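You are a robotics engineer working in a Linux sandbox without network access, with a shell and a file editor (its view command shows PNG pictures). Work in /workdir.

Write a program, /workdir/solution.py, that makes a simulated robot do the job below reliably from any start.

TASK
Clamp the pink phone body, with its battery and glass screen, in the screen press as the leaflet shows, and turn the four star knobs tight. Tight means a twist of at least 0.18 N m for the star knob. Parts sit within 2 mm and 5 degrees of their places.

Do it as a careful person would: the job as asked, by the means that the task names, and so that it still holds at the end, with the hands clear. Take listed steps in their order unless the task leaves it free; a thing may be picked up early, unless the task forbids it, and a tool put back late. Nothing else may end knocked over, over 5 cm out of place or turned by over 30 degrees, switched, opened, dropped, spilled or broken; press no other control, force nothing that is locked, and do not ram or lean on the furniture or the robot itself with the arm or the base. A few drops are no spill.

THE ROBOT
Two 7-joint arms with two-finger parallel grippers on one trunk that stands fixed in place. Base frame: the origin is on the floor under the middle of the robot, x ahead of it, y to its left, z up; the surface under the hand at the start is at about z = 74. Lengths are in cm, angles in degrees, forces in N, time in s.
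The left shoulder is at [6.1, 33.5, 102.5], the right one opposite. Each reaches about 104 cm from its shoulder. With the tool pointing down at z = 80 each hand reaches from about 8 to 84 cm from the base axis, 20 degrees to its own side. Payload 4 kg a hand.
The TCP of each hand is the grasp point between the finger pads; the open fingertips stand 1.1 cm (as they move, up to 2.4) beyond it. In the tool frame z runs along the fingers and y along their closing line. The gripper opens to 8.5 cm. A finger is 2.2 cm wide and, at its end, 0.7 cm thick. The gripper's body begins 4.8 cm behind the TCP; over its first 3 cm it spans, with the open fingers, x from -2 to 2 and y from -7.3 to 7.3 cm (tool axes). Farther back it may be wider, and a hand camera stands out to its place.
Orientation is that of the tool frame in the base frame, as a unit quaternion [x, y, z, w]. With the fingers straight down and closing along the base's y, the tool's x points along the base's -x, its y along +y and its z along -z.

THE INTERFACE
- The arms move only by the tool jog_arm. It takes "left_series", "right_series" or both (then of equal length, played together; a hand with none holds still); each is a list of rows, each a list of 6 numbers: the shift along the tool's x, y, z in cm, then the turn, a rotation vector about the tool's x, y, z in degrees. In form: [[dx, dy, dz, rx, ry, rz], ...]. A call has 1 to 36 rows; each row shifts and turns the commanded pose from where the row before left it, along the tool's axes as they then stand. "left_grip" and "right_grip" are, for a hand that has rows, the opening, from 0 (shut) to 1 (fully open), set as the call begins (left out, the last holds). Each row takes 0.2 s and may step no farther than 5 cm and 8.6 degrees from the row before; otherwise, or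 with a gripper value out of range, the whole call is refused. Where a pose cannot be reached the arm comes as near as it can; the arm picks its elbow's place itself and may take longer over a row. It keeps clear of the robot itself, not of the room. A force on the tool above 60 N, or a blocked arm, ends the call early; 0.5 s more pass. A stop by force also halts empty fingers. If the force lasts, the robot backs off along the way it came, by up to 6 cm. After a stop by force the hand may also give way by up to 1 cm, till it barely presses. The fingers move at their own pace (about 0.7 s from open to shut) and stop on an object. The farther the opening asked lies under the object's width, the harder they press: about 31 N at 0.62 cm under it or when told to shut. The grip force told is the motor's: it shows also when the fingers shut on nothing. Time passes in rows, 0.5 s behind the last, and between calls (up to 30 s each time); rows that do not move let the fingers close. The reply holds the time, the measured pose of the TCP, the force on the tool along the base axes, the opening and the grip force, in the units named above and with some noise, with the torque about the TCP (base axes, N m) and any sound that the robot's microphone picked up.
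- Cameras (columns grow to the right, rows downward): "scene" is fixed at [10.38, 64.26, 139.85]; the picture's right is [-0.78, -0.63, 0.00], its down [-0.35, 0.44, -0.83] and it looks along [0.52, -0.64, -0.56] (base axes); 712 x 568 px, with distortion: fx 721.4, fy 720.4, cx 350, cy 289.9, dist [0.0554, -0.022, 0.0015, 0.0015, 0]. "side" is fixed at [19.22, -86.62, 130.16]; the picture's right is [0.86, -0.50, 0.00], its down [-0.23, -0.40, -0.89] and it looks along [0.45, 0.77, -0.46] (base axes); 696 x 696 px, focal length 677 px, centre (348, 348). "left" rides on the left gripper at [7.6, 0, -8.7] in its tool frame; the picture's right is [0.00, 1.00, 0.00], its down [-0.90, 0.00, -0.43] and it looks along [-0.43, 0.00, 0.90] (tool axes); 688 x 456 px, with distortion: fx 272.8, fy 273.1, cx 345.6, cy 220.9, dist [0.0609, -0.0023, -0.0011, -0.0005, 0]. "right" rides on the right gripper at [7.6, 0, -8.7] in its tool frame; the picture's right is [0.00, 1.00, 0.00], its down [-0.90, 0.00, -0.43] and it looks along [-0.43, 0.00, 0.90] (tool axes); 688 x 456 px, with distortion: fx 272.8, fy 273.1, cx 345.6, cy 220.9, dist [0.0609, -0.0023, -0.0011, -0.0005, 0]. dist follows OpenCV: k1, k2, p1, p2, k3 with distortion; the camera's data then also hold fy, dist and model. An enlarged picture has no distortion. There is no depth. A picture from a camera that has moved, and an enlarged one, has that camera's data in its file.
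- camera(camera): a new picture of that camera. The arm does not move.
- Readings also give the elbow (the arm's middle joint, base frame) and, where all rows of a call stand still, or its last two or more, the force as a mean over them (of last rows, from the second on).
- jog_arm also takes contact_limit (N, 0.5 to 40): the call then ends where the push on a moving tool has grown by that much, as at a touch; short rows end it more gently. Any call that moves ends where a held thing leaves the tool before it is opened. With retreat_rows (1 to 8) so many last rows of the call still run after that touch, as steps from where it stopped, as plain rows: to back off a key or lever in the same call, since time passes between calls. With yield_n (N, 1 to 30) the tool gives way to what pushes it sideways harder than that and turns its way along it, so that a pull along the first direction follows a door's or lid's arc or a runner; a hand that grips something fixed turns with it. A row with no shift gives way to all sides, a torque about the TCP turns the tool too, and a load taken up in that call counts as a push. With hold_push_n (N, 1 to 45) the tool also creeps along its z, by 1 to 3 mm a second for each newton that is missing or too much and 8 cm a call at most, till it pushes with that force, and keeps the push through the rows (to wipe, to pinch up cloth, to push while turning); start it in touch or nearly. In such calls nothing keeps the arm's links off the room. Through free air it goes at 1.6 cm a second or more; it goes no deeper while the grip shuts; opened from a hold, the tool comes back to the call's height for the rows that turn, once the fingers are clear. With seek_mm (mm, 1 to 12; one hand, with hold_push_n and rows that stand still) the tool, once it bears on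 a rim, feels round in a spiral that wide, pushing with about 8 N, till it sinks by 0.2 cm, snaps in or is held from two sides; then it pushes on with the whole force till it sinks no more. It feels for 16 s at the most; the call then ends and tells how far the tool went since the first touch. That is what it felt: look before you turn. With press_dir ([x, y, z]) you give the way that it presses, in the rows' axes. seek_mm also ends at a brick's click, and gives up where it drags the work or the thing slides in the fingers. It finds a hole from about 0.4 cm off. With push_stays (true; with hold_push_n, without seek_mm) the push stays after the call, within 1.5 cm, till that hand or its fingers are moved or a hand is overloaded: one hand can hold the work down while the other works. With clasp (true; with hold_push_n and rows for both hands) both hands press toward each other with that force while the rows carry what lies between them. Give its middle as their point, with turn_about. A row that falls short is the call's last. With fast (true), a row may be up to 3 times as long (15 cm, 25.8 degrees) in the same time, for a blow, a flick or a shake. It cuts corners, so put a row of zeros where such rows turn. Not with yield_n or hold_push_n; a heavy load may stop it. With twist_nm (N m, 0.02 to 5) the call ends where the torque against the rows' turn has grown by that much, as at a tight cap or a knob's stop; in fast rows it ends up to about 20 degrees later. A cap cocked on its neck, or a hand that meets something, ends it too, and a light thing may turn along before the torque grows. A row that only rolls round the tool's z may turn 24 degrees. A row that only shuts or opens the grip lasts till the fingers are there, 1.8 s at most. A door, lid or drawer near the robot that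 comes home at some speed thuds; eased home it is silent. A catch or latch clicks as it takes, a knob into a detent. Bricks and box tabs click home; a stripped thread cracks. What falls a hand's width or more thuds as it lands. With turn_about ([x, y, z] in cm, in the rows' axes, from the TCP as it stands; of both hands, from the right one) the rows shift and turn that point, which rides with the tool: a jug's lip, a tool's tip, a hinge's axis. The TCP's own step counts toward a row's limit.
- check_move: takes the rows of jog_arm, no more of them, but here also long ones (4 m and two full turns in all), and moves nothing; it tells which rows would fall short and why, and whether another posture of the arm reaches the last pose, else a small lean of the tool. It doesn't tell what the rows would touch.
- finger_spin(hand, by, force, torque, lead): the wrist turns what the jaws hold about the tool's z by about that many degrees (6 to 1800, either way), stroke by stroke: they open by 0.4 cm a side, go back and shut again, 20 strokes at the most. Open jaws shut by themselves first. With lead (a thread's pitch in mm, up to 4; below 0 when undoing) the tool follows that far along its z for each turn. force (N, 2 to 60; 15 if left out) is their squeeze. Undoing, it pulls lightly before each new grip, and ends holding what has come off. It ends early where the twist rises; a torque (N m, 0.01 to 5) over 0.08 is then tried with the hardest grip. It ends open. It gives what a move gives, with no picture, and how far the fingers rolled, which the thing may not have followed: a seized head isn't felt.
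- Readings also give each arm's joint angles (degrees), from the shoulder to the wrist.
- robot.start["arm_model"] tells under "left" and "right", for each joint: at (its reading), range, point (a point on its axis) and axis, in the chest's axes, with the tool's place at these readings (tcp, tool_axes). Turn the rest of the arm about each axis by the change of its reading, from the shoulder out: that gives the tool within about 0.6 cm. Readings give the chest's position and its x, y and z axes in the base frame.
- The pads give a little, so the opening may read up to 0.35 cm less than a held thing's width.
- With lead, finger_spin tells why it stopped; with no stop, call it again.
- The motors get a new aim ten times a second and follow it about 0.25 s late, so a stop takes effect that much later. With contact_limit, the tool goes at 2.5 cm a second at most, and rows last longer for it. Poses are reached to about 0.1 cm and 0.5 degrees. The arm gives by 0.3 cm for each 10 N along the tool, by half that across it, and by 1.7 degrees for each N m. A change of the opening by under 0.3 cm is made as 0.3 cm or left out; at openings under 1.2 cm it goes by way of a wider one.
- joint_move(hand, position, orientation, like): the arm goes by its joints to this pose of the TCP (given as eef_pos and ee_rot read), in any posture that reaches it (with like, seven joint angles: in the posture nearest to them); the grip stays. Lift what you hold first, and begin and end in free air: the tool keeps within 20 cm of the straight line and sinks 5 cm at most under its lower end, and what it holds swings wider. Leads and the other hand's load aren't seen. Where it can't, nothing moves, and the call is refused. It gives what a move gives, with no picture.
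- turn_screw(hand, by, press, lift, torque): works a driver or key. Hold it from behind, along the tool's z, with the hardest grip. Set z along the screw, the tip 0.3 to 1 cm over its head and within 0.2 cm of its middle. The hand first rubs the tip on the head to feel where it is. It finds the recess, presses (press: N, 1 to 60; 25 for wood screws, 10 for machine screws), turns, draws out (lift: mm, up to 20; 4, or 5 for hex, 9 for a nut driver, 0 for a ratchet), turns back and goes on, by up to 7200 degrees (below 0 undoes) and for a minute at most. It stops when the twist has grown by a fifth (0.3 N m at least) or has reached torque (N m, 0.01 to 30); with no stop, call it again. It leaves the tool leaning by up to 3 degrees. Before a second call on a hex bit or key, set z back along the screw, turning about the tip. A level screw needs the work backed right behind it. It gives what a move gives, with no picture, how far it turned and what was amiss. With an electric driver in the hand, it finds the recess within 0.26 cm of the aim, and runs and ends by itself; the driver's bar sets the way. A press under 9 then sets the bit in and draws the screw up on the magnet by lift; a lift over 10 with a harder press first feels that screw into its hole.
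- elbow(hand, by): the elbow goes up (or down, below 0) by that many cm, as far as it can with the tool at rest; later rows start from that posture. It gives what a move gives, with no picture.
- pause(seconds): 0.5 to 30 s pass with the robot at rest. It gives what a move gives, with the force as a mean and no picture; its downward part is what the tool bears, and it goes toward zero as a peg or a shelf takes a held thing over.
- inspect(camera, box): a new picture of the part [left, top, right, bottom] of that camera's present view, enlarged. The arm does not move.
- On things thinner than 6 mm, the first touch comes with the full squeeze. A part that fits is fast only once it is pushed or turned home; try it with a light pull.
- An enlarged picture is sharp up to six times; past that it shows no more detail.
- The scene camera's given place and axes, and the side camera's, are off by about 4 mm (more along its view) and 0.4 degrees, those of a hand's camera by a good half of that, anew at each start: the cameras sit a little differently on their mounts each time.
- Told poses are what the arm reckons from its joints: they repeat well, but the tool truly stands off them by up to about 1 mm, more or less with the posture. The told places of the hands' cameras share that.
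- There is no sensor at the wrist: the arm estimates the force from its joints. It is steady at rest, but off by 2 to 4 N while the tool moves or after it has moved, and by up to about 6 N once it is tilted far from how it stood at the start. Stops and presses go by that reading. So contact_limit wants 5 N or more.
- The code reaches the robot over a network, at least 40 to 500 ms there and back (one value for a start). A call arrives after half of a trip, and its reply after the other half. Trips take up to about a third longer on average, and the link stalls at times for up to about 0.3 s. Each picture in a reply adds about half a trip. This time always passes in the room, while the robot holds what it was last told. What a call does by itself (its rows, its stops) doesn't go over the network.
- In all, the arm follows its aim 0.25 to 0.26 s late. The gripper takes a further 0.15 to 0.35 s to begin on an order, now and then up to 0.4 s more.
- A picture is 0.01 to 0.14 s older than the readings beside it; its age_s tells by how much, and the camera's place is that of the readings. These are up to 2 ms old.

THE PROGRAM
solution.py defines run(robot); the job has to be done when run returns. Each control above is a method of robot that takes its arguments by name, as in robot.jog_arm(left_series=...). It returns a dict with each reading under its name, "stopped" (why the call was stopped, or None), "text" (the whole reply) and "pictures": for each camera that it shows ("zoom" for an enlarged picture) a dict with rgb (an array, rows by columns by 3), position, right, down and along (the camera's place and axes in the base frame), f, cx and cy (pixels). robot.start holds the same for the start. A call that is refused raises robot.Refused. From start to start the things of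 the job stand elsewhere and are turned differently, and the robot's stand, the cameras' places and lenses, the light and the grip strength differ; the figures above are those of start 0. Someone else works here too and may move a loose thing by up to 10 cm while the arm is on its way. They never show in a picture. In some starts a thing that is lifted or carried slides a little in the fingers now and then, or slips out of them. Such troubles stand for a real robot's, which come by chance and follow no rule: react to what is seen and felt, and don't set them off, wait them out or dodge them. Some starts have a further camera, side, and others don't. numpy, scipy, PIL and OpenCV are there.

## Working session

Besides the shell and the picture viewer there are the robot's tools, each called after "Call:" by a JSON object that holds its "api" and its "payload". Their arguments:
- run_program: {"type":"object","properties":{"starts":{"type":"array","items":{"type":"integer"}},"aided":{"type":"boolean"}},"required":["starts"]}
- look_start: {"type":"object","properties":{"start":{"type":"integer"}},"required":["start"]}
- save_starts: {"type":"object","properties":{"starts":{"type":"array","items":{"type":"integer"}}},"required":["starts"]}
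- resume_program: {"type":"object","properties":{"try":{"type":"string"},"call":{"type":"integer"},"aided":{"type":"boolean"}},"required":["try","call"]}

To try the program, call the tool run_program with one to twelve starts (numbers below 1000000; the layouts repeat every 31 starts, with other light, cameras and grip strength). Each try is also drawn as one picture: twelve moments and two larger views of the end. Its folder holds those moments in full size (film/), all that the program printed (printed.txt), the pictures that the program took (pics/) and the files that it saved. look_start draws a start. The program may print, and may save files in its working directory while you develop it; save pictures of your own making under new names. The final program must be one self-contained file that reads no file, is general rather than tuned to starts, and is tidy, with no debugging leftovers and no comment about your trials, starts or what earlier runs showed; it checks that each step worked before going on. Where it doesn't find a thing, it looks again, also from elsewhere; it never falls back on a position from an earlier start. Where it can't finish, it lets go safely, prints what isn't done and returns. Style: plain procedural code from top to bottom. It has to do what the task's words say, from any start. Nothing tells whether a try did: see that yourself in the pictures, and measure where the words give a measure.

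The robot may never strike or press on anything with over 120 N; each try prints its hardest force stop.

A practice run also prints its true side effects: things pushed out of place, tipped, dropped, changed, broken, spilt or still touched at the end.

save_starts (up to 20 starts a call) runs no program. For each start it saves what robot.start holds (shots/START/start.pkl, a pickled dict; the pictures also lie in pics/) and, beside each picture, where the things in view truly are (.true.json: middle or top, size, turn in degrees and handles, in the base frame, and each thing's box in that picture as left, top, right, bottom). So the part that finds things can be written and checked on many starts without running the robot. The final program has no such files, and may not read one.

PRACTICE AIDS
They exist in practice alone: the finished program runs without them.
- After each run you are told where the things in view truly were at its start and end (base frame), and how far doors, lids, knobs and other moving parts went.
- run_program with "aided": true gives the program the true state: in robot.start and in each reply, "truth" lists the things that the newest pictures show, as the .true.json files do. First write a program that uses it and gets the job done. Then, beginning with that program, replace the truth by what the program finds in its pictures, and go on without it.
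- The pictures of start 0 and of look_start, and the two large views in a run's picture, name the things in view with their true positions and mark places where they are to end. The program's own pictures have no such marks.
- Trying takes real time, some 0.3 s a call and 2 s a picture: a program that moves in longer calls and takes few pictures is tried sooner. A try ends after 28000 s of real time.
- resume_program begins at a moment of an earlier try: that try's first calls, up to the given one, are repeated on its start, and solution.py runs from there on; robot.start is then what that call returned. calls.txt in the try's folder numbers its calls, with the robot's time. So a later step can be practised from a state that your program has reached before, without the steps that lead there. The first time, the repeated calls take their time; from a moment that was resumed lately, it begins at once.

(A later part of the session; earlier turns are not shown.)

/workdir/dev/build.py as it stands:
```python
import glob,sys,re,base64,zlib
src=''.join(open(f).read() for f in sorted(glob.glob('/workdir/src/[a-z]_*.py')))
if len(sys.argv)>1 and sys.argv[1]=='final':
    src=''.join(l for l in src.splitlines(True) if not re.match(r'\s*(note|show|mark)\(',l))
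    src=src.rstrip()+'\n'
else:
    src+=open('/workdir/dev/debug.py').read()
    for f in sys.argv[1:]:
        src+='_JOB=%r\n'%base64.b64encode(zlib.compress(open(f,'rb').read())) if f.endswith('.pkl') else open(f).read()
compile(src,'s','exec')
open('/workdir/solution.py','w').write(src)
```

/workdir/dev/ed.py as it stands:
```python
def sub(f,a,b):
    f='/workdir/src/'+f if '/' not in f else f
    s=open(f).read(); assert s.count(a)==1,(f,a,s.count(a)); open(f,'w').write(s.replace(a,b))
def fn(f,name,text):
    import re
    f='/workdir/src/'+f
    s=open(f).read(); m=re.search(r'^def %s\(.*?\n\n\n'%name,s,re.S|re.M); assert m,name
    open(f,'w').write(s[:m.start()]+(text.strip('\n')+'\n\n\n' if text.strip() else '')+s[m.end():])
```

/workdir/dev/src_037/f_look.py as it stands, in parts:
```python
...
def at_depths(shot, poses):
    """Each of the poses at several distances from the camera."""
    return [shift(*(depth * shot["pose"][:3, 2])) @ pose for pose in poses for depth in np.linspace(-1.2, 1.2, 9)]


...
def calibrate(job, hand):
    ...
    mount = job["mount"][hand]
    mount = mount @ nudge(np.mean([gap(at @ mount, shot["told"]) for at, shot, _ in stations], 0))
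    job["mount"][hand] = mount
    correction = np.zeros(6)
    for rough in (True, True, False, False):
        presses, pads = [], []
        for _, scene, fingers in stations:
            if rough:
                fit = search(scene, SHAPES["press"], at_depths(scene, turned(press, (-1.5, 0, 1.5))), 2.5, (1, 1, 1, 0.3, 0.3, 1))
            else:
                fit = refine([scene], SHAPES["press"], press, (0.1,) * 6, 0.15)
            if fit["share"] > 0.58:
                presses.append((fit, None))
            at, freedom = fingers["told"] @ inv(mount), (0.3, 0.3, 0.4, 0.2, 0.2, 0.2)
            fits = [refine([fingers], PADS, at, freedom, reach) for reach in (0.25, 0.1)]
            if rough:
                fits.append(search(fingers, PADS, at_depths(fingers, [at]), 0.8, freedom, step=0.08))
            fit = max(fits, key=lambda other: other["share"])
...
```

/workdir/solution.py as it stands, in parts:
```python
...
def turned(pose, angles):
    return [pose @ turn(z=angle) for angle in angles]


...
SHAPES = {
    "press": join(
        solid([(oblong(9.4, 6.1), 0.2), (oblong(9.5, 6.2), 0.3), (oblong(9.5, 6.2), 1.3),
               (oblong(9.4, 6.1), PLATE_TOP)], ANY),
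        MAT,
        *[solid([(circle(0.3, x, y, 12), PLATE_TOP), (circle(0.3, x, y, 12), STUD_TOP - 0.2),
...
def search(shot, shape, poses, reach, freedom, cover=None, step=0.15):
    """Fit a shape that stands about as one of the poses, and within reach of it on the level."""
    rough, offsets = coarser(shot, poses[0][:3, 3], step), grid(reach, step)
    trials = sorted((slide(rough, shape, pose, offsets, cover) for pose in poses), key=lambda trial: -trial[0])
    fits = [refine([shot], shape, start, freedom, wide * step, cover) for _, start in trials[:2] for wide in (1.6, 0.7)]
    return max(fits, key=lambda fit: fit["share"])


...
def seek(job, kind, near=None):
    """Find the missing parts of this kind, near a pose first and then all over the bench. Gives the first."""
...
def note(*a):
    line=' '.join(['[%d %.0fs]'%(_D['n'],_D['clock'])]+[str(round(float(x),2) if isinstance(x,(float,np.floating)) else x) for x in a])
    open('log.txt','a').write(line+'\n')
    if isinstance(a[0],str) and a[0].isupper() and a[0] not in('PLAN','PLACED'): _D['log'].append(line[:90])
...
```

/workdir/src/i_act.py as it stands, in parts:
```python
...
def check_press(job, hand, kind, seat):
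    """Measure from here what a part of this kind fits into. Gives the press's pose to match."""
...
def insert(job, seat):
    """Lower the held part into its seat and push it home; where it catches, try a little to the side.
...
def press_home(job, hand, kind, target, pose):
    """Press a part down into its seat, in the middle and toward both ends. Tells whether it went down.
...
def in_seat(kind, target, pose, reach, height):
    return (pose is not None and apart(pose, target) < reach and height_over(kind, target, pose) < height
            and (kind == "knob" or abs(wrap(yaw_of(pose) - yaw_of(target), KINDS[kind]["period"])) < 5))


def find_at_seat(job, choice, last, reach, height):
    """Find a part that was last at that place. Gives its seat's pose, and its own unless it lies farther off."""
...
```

```bash
cd /workdir && cat dev/st4.py; for s in 118 126 127 128 129 130 131 132 133 134 135 136; do echo "== $s"; grep -E "phone shift|PLACED (body|glass|foam|plate)|PLAN (body|glass|battery)" runs/041_start$s/log.txt | sed -e 's/\[[0-9]* [0-9]*s\] *//' | tr -s ' ' | cut -c1-70 | tr '\n' '|'; echo; done
```

```text
import sys,re,pickle,numpy as np
np.set_printoptions(precision=2,suppress=True,linewidth=200)
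rows=[];names=[]
vec=lambda l:np.array(re.search(r'\] .*?\[(.*?)\]',l).group(1).split(),float)
for r in sys.argv[1:]:
    j=pickle.load(open(r+'/job.pkl','rb'));L=open(r+'/log.txt').read().split('\n');seat=dict(j['placed']);o={};pr={};pu={}
    for l in L:
        if '  press [' in l: p=vec(l)
        if 'pushed' in l or 'entered' in l: q=vec(l)
        m=re.search(r'PLACED (\w+)',l)
        if m: k=m.group(1);o[k]=seat[k][:2,:2]@vec(l)[:2];pr[k]=p[:2];pu[k]=seat[k][:2,:2]@q[:2]
    o['body2']=pr['battery']-pr['body']
    rows.append([o[k] for k in('body','body2','glass','foam','plate')]+[pu[k] for k in('body','glass','foam','plate')]);names.append(r)
A=np.array(rows)
print('mean',A.mean(0).ravel());print('std ',A.std(0).ravel())
for a,b in((1,2),(2,3),(3,4),(1,4)):
    d=np.linalg.norm(A[:,a]-A[:,b],axis=1);print(a,b,np.median(d).round(2),np.sort(d)[-8:],names[d.argmax()])
for a in range(5):
    d=np.linalg.norm(A[:,a],axis=1);print(a,np.median(d).round(2),np.sort(d)[-8:],names[d.argmax()])
print(np.corrcoef(A[:,:,0].T));print(np.corrcoef(A[:,:,1].T))
== 118
PLAN body left [ -0. -0. -2.03 -0. -0. -180. ] 7.2 [42.89 19.09 74.95]|PLACED body [ 0.08 0.01 0.04 0.39 -0.2 0.03] 0.81 0.51 0.91|PLAN battery left [ -0. -0. -2.41 -0. -0. -180. ] 5.4 [38.75 11.1 74.9|phone shift [-0.02 -0.01]|PLAN glass left [-0.03 0. -1.98 0. 0. 0. ] 7.2 [67.24 22.25 74.95] 0 [|PLACED glass [-0.02 0. -0.02 -0.21 0.08 0.05] 0.89 0.68 0.8|PLACED foam [-0.08 0.04 0.02 -0.13 -0.91 0.15] 0.92 0.91 1.0|PLACED plate [-0.03 -0.06 -0.14 0.17 -0.03 -0.01] 0.88 0.82 1.0|
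== 126
PLAN body left [ -0. -0. -2.03 -0. -0. -180. ] 7.2 [51.14 37.08 74.97]|PLACED body [ 0.04 -0.02 0. 0.46 -0.12 -0.12] 0.8 0.55 0.9|PLAN battery left [ -0. -0. -2.41 -0. -0. -180. ] 5.4 [56.43 29.77 74.|phone shift [ 0.08 -0.06]|PLAN glass left [ 0.03 0. -1.98 -0. -0. -180. ] 7.2 [69.19 35.08 74.95|PLACED glass [ 0.02 0.06 -0.05 0.29 -0.02 -0.01] 0.89 0.68 0.79|PLACED foam [ 0.01 0.07 -0.04 0.22 -0.4 -0.37] 0.94 0.9 1.0|PLACED plate [ 0.01 -0.06 -0.14 0.27 1.14 -0.27] 0.93 0.9 1.0|
== 127
PLAN body left [ -0. -0. -2.03 -0. -0. -180. ] 7.2 [58.98 28.15 74.93]|PLACED body [ 0.02 -0.02 0.01 0.45 -0.12 0.06] 0.81 0.58 0.94|PLAN battery left [ -0. -0. -2.41 -0. -0. -180. ] 5.4 [61.04 19.36 74.|phone shift [-0.06 0. ]|PLAN glass left [ 0.03 0. -1.98 -0. -0. -180. ] 7.2 [75.02 24.96 74.9 |PLACED glass [ 0.02 -0.06 -0.04 0.03 -0.07 -0.33] 0.9 0.81 0.78|PLACED foam [ 0.07 -0.03 -0.18 -0.04 1.65 -0.72] 0.45 0.4 0.46|PLACED foam [-0.03 -0.03 0.02 -0.33 1.13 -0.02] 0.92 0.87 1.0|PLACED plate [ 0.05 0.03 -0.13 -0.07 0.09 -0.23] 0.85 0.76 1.0|
== 128
PLAN body left [ -0. -0. -2.03 -0. -0. -180. ] 7.2 [51.5 33.05 74.88] |PLACED body [ 0.02 0.03 -0.01 0.6 -0.06 -0.08] 0.8 0.59 0.93|PLAN battery left [ -0. -0. -2.41 -0. -0. -180. ] 5.4 [53.55 24.24 74.|PLAN battery left [ -0. -0. -2.41 -0. -0. -180. ] 5.4 [54.1 23.11 74.8|phone shift [ 0.1 -0.05]|PLAN glass left [ 0.03 0. -1.98 -0. -0. -180. ] 7.2 [68.06 37.64 74.86|PLACED glass [ 0.06 0.01 -0.03 0.34 -0.12 -0.03] 0.87 0.74 0.82|PLACED foam [ 0.01 0.02 -0.02 0.22 -0.44 0.13] 0.91 0.83 1.0|PLACED plate [ 0.06 -0.06 -0.12 -0.13 -1.18 -0.16] 0.93 0.89 1.0|
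== 129
PLAN body left [ -0.12 -0. -2.12 -7.85 -0. -179.83] 7.2 [42.37 30.27 7|PLACED body [-0.01 -0. 0.04 0.57 0.04 -0.03] 0.78 0.36 0.8|PLAN battery left [ -0. -0. -2.41 -0. -0. -180. ] 5.4 [44.49 21.49 74.|phone shift [ 0.08 -0.04]|PLAN glass left [ 0.03 0. -1.98 -0. -0. -180. ] 7.2 [69.48 40.06 74.92|PLACED glass [ 0. 0.07 -0.03 0.06 0.09 0.12] 0.87 0.66 0.76|PLACED foam [-0.06 -0.03 0.12 0.03 -1.62 0.15] 0.9 0.85 0.98|PLACED foam [ 0.04 -0.09 0.14 0.12 -0.38 0.15] 0.9 0.87 0.98|PLACED plate [ 0.05 -0.04 -0.16 -0.12 -0.66 0.29] 0.9 0.89 1.0|
== 130
PLAN body left [ -0. -0. -2.03 -0. -0. -180. ] 7.2 [48.9 43.04 74.94] |PLACED body [ 0.01 0.05 0.02 0.32 -0.17 0.06] 0.82 0.5 0.89|PLAN battery left [ -0. -0. -2.41 -0. -0. -180. ] 5.4 [50.85 34.22 74.|phone shift [ 0.07 -0.05]|PLAN glass left [-0.03 0. -1.98 0. 0. 0. ] 7.2 [71.38 41.19 74.96] 0 [|PLACED glass [-0.06 0.05 -0.05 0.08 0.06 -0.04] 0.86 0.67 0.81|PLACED foam [ 0.03 -0.05 0.05 -0.25 1.36 -0.1 ] 0.89 0.81 1.0|PLACED plate [ 0.11 0.06 -0.02 0.15 0.2 -0.18] 0.79 0.69 0.71|
== 131
PLAN body left [ -0. -0. -2.03 -0. -0. -180. ] 7.2 [49.91 36.03 74.99]|PLACED body [ 0.04 -0.02 0.05 0.39 -0.21 0.11] 0.83 0.67 0.88|PLAN battery left [ -0. -0. -2.41 -0. -0. -180. ] 5.4 [54.31 28.16 74.|phone shift [ 0.08 -0.04]|PLAN glass left [ 0.03 0. -1.98 -0. -0. -180. ] 7.2 [69.42 35.89 74.97|PLACED glass [-0.03 0.07 -0.07 0. -0. 0. ] 0.88 0.64 0.78|PLACED foam [ 0.02 0.01 -0.01 0.08 0.06 0.23] 0.93 0.9 0.95|PLACED plate [ 0. -0.07 -0.08 -0.05 0.46 -0.09] 0.88 0.8 0.82|
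== 132
PLAN body left [ -0. -0. -2.03 -0. -0. -180. ] 7.2 [48.91 25.39 74.92]|PLACED body [ 0.03 -0.06 0.06 0.24 -0.14 -0.01] 0.87 0.42 1.0|PLAN battery left [ -0. -0. -2.41 -0. -0. -180. ] 5.4 [50.14 16.42 74.|phone shift [-0.09 0.03]|PLAN glass left [-0.03 0. -1.98 0. 0. 0. ] 7.2 [68.51 25.9 74.9 ] 0 ['|PLACED glass [ 0.08 0.07 0.01 -0.5 0.23 -0.26] 0.91 0.78 0.8|PLACED foam [-0. 0.02 0.04 -0.31 0.01 0.25] 0.9 0.75 1.0|PLACED plate [-0.04 0.04 -0.15 -0.16 -1.1 0.08] 0.94 0.92 1.0|
== 133
PLAN body left [ -0. -0. -2.03 -0. -0. -180. ] 7.2 [49.79 40.63 74.96]|PLACED body [-0.03 -0.02 0.02 0.47 -0.11 -0.16] 0.79 0.49 0.87|PLAN battery left [ -0. -0. -2.41 -0. -0. -180. ] 5.4 [52.41 31.98 74.|phone shift [ 0.08 -0.01]|PLAN glass left [-0.03 0. -1.98 0. 0. 0. ] 7.2 [70.02 37.56 74.94] 0 [|PLACED glass [ 0.04 -0.02 -0.05 0.24 0.08 -0.01] 0.85 0.66 0.84|PLACED foam [-0.03 -0. -0.02 -0.25 0.04 0.39] 0.95 0.91 1.0|PLACED plate [-0.05 0. -0.1 0.07 0.88 0.09] 0.93 0.87 1.0|
== 134
PLAN body right [ -0. -0. -2.03 -0. -0. -180. ] 7.2 [51.69 13.78 74.94|PLACED body [ 0.06 -0.04 0.04 0.4 -0.16 0.06] 0.84 0.65 0.93|PLAN battery right [ -0. -0. -2.41 -0. -0. -180. ] 5.4 [54.77 5.33 74.|phone shift [-0.06 -0.04]|PLAN glass left [ 0.1 0. -2.23 0. 20. 0. ] 7.2 [72.78 21.88 74.92] 0 [|PLACED glass [ 0. 0.01 -0.04 0.03 -0.43 0.16] 0.88 0.71 0.91|PLACED foam [ 0.04 -0.03 -0.01 -0.1 0.55 -0.1 ] 0.93 0.91 1.0|PLACED plate [ 0.02 -0.03 -0.15 0.12 0.43 -0.18] 0.92 0.91 1.0|
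== 135
PLAN body left [ -0. -0. -2.03 -0. -0. -180. ] 7.2 [55.54 36. 74.94] 0|PLACED body [ 0.06 0.03 0.05 0.55 -0.23 0.11] 0.81 0.53 0.93|PLAN battery left [ -0. -0. -2.41 -0. -0. -180. ] 5.4 [57.06 27.08 74.|phone shift [-0. -0.01]|PLAN glass left [ 0.03 0. -1.98 -0. -0. -180. ] 7.2 [71.54 30.89 74.94|PLACED glass [ 0.06 0.03 -0.02 -0.28 -0.01 0.07] 0.89 0.73 0.8|PLACED foam [ 0.02 0.01 -0.02 0.17 -0.28 -0.07] 0.93 0.87 1.0|PLACED plate [ 0.02 -0.08 -0.02 0.41 -0.03 0.05] 0.86 0.85 1.0|
== 136
PLAN body right [ -0. -0. -2.03 -0. -0. -180. ] 7.2 [39.42 20.39 74.91|PLACED body [-0.03 -0. 0.05 0.52 0.1 0.04] 0.83 0.59 1.0|PLAN battery left [ -0. -0. -2.41 -0. -0. -180. ] 5.4 [44.63 12.96 74.|phone shift [ 0.06 -0.05]|PLAN glass left [-0.03 0. -1.98 0. 0. 0. ] 7.2 [71.97 29.13 74.89] 0 [|PLACED glass [ 0.05 0.04 -0.01 -0.31 0.19 0.26] 0.88 0.77 0.84|PLACED foam [ 0.02 0.03 -0. -0.15 0.88 -0.21] 0.91 0.83 1.0|PLACED plate [ 0.03 0.03 -0.11 0.06 0.89 -0.22] 0.94 0.94 1.0|
```

```bash
cd /workdir && cp -r src dev/src_041 && python dev/build.py final && wc -l solution.py && awk 'length>120{print FILENAME": "FNR": "length}' solution.py; grep -nE "note\(|show\(|mark\(|_D\b|pickle|open\(|print\(|truth|__import__" solution.py; python - <<'E'
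import ast,re,collections
s=open('/workdir/solution.py').read();t=ast.parse(s)
loads=collections.Counter(n.id for n in ast.walk(t) if isinstance(n,ast.Name) and isinstance(n.ctx,ast.Load))
for n in t.body:
    names=[n.name] if isinstance(n,(ast.FunctionDef,ast.ClassDef)) else [m.id for tg in getattr(n,'targets',[]) for m in ast.walk(tg) if isinstance(m,ast.Name) and isinstance(m.ctx,ast.Store)]
    for k in names:
        if not loads[k]: print('unused global',k)
    if isinstance(n,ast.FunctionDef):
        L={m.id for m in ast.walk(n) if isinstance(m,ast.Name) and isinstance(m.ctx,ast.Load)}
        S={m.id for m in ast.walk(n) if isinstance(m,ast.Name) and isinstance(m.ctx,ast.Store)}|{a.arg for a in n.args.args}
        for k in S-L-{'_'}: print('unused local',n.name,k)
E
grep -n "#" solution.py | cut -c1-150; sed -n '/^def tamp/,/^def push_free/p' solution.py
```

```text
2222 solution.py
solution.py: 994: 130
2218:        print("Done: the phone is clamped and the four star knobs are tight.")
2221:        print("Not finished: %s. Still to do: %s." % (reason, ", ".join(left + ["tightening the star knobs"])))
unused global run
33:# ---------------------------------------------------------------- poses
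101:# ---------------------------------------------------------------- shapes
102:# A shape holds points along its edges, for matching with pictures, and
103:# triangles, for telling which of those points are hidden. An edge's hue is the
104:# way in which the colour changes from its outside to its inside (zero: any).
203:# ---------------------------------------------------------------- the parts
249:# A skin is the outside of a part that has one tone; of the press, it is the rubber mat.
254:# Over the dark inside of the phone, the battery and the glass can be lighter than their ground.
256:# The ends of its labels tell best how far along the battery lies.
265:# The open fingers as the hand's camera sees them, with their rounded corner left off.
271:# size: the box round it; period: the turn after which it looks the same; width: between the jaws;
272:# side: the heights between which the jaws can bear; tips: the fingertips' height over its foot;
273:# entry: the height in the press at which it meets its seat; play: the room that it has there;
274:# pushes: the forces with which it is seated, one after the other as far as needed.
311:# ---------------------------------------------------------------- pictures
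579:# ---------------------------------------------------------------- the arms
584:EMPTY = 0.65  # jaws that have shut so far past a part's width do not hold it
901:# ---------------------------------------------------------------- looking with the hands
1017:# ---------------------------------------------------------------- finding things
1161:# ---------------------------------------------------------------- finding a part that has fallen
1164:MARKED = ("body", "battery", "glass")  # flat parts with a face that has to be up
1344:# ---------------------------------------------------------------- choosing a grip
1346:# How far the pads reach past the middle of what they bear on, and how far they lie to its side.
1626:# ---------------------------------------------------------------- taking and placing
1657:        # One picture tells the distance poorly; the height at which the part was taken tells it better.
1838:                # The phone has play between the guides; its screen goes half of the way with it.
2044:# ---------------------------------------------------------------- the star knobs
2046:PITCH, FIRST_THREAD = 0.1, 0.58  # the thread takes a knob at this height over its bar
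2047:PULL_UP, FIRM = 45.0, 25.0  # the stroke and the squeeze (N) for tightening
2048:TIGHT, STIFFNESS = 0.18, 0.008  # N m, and N m for each degree of a seated knob
2049:GIVE = 1.7  # degrees that the arm yields for each N m
2165:        # Turning one knob takes load off the others.
2171:# ---------------------------------------------------------------- the job
def tamp(job, hand, point, width, newtons, draw=None):
    """Press on a point with the fingertips, and move it if a motion is given. Gives how far over it they rest."""
    pose = job["aim"][hand]
    tips = apply(pose, [(x, 0, tip(width)) for x in (-1.1, 0, 1.1)])
    goal = shift(*(point - np.r_[tips[1, :2], tips[:, 2].min()])) @ pose
    travel(job, hand, shift(z=max(pose[2, 3] - goal[2, 3], 1.0)) @ goal)
    move(job, hand, shift(z=0.9) @ goal, step=1.0)
    push_down(job, hand, goal, newtons)
    if draw is not None:
        move(job, hand, draw @ job["aim"][hand], step=0.15, touching=True, hold_push_n=newtons)
        job["aim"][hand], job["doubt"][hand] = tool(job, hand), 4.0
    height = tool(job, hand)[2, 3] - goal[2, 3]
    rise(job, hand, 1)
    return height


def press_home(job, hand, kind, target, pose):
    """Press a part down into its seat, in the middle and toward both ends. Tells whether it went down.

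    A battery that rides on the rim of its bay is first drawn off it.
    """
    top, width = KINDS[kind]["size"][2], 0.0 if kind == "guide" else 1.6
    points = {"guide": [(0.45, 0.45)], "body": [(4.2, 0), (-5.4, 0)]}.get(kind, [(0, 0), (-1.6, 0), (1.6, 0)])
    grip(job, hand, width)
    if kind == "battery" and apart(pose, target) > 0.12:
        draw = shift(*(0.15 * unit((target - pose)[:2, 3]))) @ level(target, 0) @ inv(level(pose, 0))
        tamp(job, hand, apply(pose, (0, 0, top)), width, 7, draw)
    for newtons in (15, 25, 36) if kind in ("battery", "guide") else (6,):
        height = max([tamp(job, hand, apply(target, (x, y, top)), width, newtons) for x, y in points][-2:])
        if height < 0.07:
            break
    rise(job, hand, 6, 6.0)
    return height < 0.15


def look_at_seat(job, hand, kind, seat):
    """Look for a part that has been let go over a seat. Gives the seat's pose, and the part's or None."""
    target = check_press(job, hand, kind, seat) @ seat
    shot, shape = look(job, hand, around(kind, target, 0.7)), OVER_PRESS[kind]
    cover = apply(target @ inv(seat), assembly(job, but=seat)["triangle"])
    starts = [(start @ shift(z=z), reach) for z, reach in ((0, 0.12), (0, 0.3), (0.4, 0.2))
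              for start in turned(target, range(0, 60, 10) if kind == "knob" else [0])]
    if kind == "battery":
        shape = subset(shape, shape["marked"])
        starts += [(target @ shift(0.3 * x, 0.3 * y, 0.2) @ turn(6 * y, -3.5 * x), 0.25) for x, y in FEELING[2:6]]
    fit = max((refine([shot], shape, start, (0.2, 0.2, 0.1, 1, 1, 3), reach, cover) for start, reach in starts),
              key=lambda fit: fit["share"])
    there = fit["share"] > (0.72 if kind == "battery" else 0.55) and tone_share(shot, kind, fit["pose"], cover) > 0.3
    return target, fit["pose"] if there else None


def in_seat(kind, target, pose, reach, height):
    return (pose is not None and apart(pose, target) < reach and height_over(kind, target, pose) < height
            and (kind == "knob" or abs(wrap(yaw_of(pose) - yaw_of(target), KINDS[kind]["period"])) < 5))


def find_at_seat(job, choice, last, reach, height):
    """Find a part that was last at that place. Gives its seat's pose, and its own unless it lies farther off."""
    hand, kind, seat = choice["hand"], choice["part"]["kind"], choice["seat"]
    target, pose = job["press"][hand] @ seat, None
    if apart(last, target) < 2:
        target, pose = look_at_seat(job, hand, kind, seat)
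    if in_seat(kind, target, pose, reach, height):
        return target, pose
    part = seek(job, kind, last)
    if part is None or part.get("face down") or not in_seat(kind, target, part["pose"], reach, max(height, 0.3)):
        return target, None
    forget(job, part)
    take_turn(job, hand)
    travel(job, hand, drawn_in(job, hand, shift(z=6) @ target @ choice["grasp"]["held"]))
    return target, part["pose"]


def bed_battery(job, choice, last):
    """Work the battery into its bay. Tells whether it is then felt and seen to lie there."""
    hand, seat, felt = choice["hand"], choice["seat"], False
    for _ in range(4):
        target, pose = find_at_seat(job, choice, last, 2, 0.9)
        if pose is None:
            return False
        if felt and apart(pose, target) < 0.25:
            job["phone shift"] = np.clip((target - check_press(job, hand, "body", seat) @ seat)[:2, 3], -0.1, 0.1)
            return True
        felt, last = press_home(job, hand, "battery", target, pose), target
    seek(job, "battery", last)
    return False


def check_seated(job, choice, last):
    """Tell whether a part, last held at that place, has ended in its seat; else find where it lies."""
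    kind = choice["part"]["kind"]
    if kind == "battery":
        return bed_battery(job, choice, last)
    target, pose = find_at_seat(job, choice, last, 0.25, {"guide": 0.7, "bar": 0.5, "knob": 0.9}.get(kind, 0.4))
    if pose is not None and kind not in ("bar", "knob") and height_over(kind, target, pose) > 0.22:
        press_home(job, choice["hand"], kind, target, pose)
        target, pose = find_at_seat(job, choice, target, 0.25, 0.25)
    return pose is not None


def push_free(job, part):
```

```bash
cd /workdir && python - <<'E'
import sys; sys.path.insert(0,'dev')
from ed import *
sub('f_look.py','''                fit = search(scene, SHAPES["press"], at_depths(scene, turned(press, (-1.5, 0, 1.5))), 2.5, (1, 1, 1, 0.3, 0.3, 1))
''','''                poses = at_depths(scene, turned(press, (-1.5, 0, 1.5)))
                fit = search(scene, SHAPES["press"], poses, 2.5, (1, 1, 1, 0.3, 0.3, 1))
''')
fn('i_act.py','bed_battery','''
def bed_battery(job, choice, last):
    """Work the battery into its bay. Tells whether it is then felt and seen to lie there."""
    hand, seat = choice["hand"], choice["seat"]
    target, pose = find_at_seat(job, choice, last, 2, 0.9)
    for _ in range(4):
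        if pose is None:
            return False
        felt = press_home(job, hand, "battery", target, pose)
        target, pose = find_at_seat(job, choice, target, 2, 0.9)
        if felt and in_seat("battery", target, pose, 0.25, 0.3):
            job["phone shift"] = np.clip((target - check_press(job, hand, "body", seat) @ seat)[:2, 3], -0.1, 0.1)
            note("  phone shift", job["phone shift"])
            return True
    seek(job, "battery", target)
    return False
''')
E
python dev/build.py final && awk 'length>120{print FILENAME": "FNR": "length}' solution.py; python -c "import solution" && cp solution.py dev/final_042.py && rm -rf dev/src_041 && cp -r src dev/src_042; md5sum solution.py
```

```text
43fbd3f2d048e69e1fada772cd0ab830  solution.py
```

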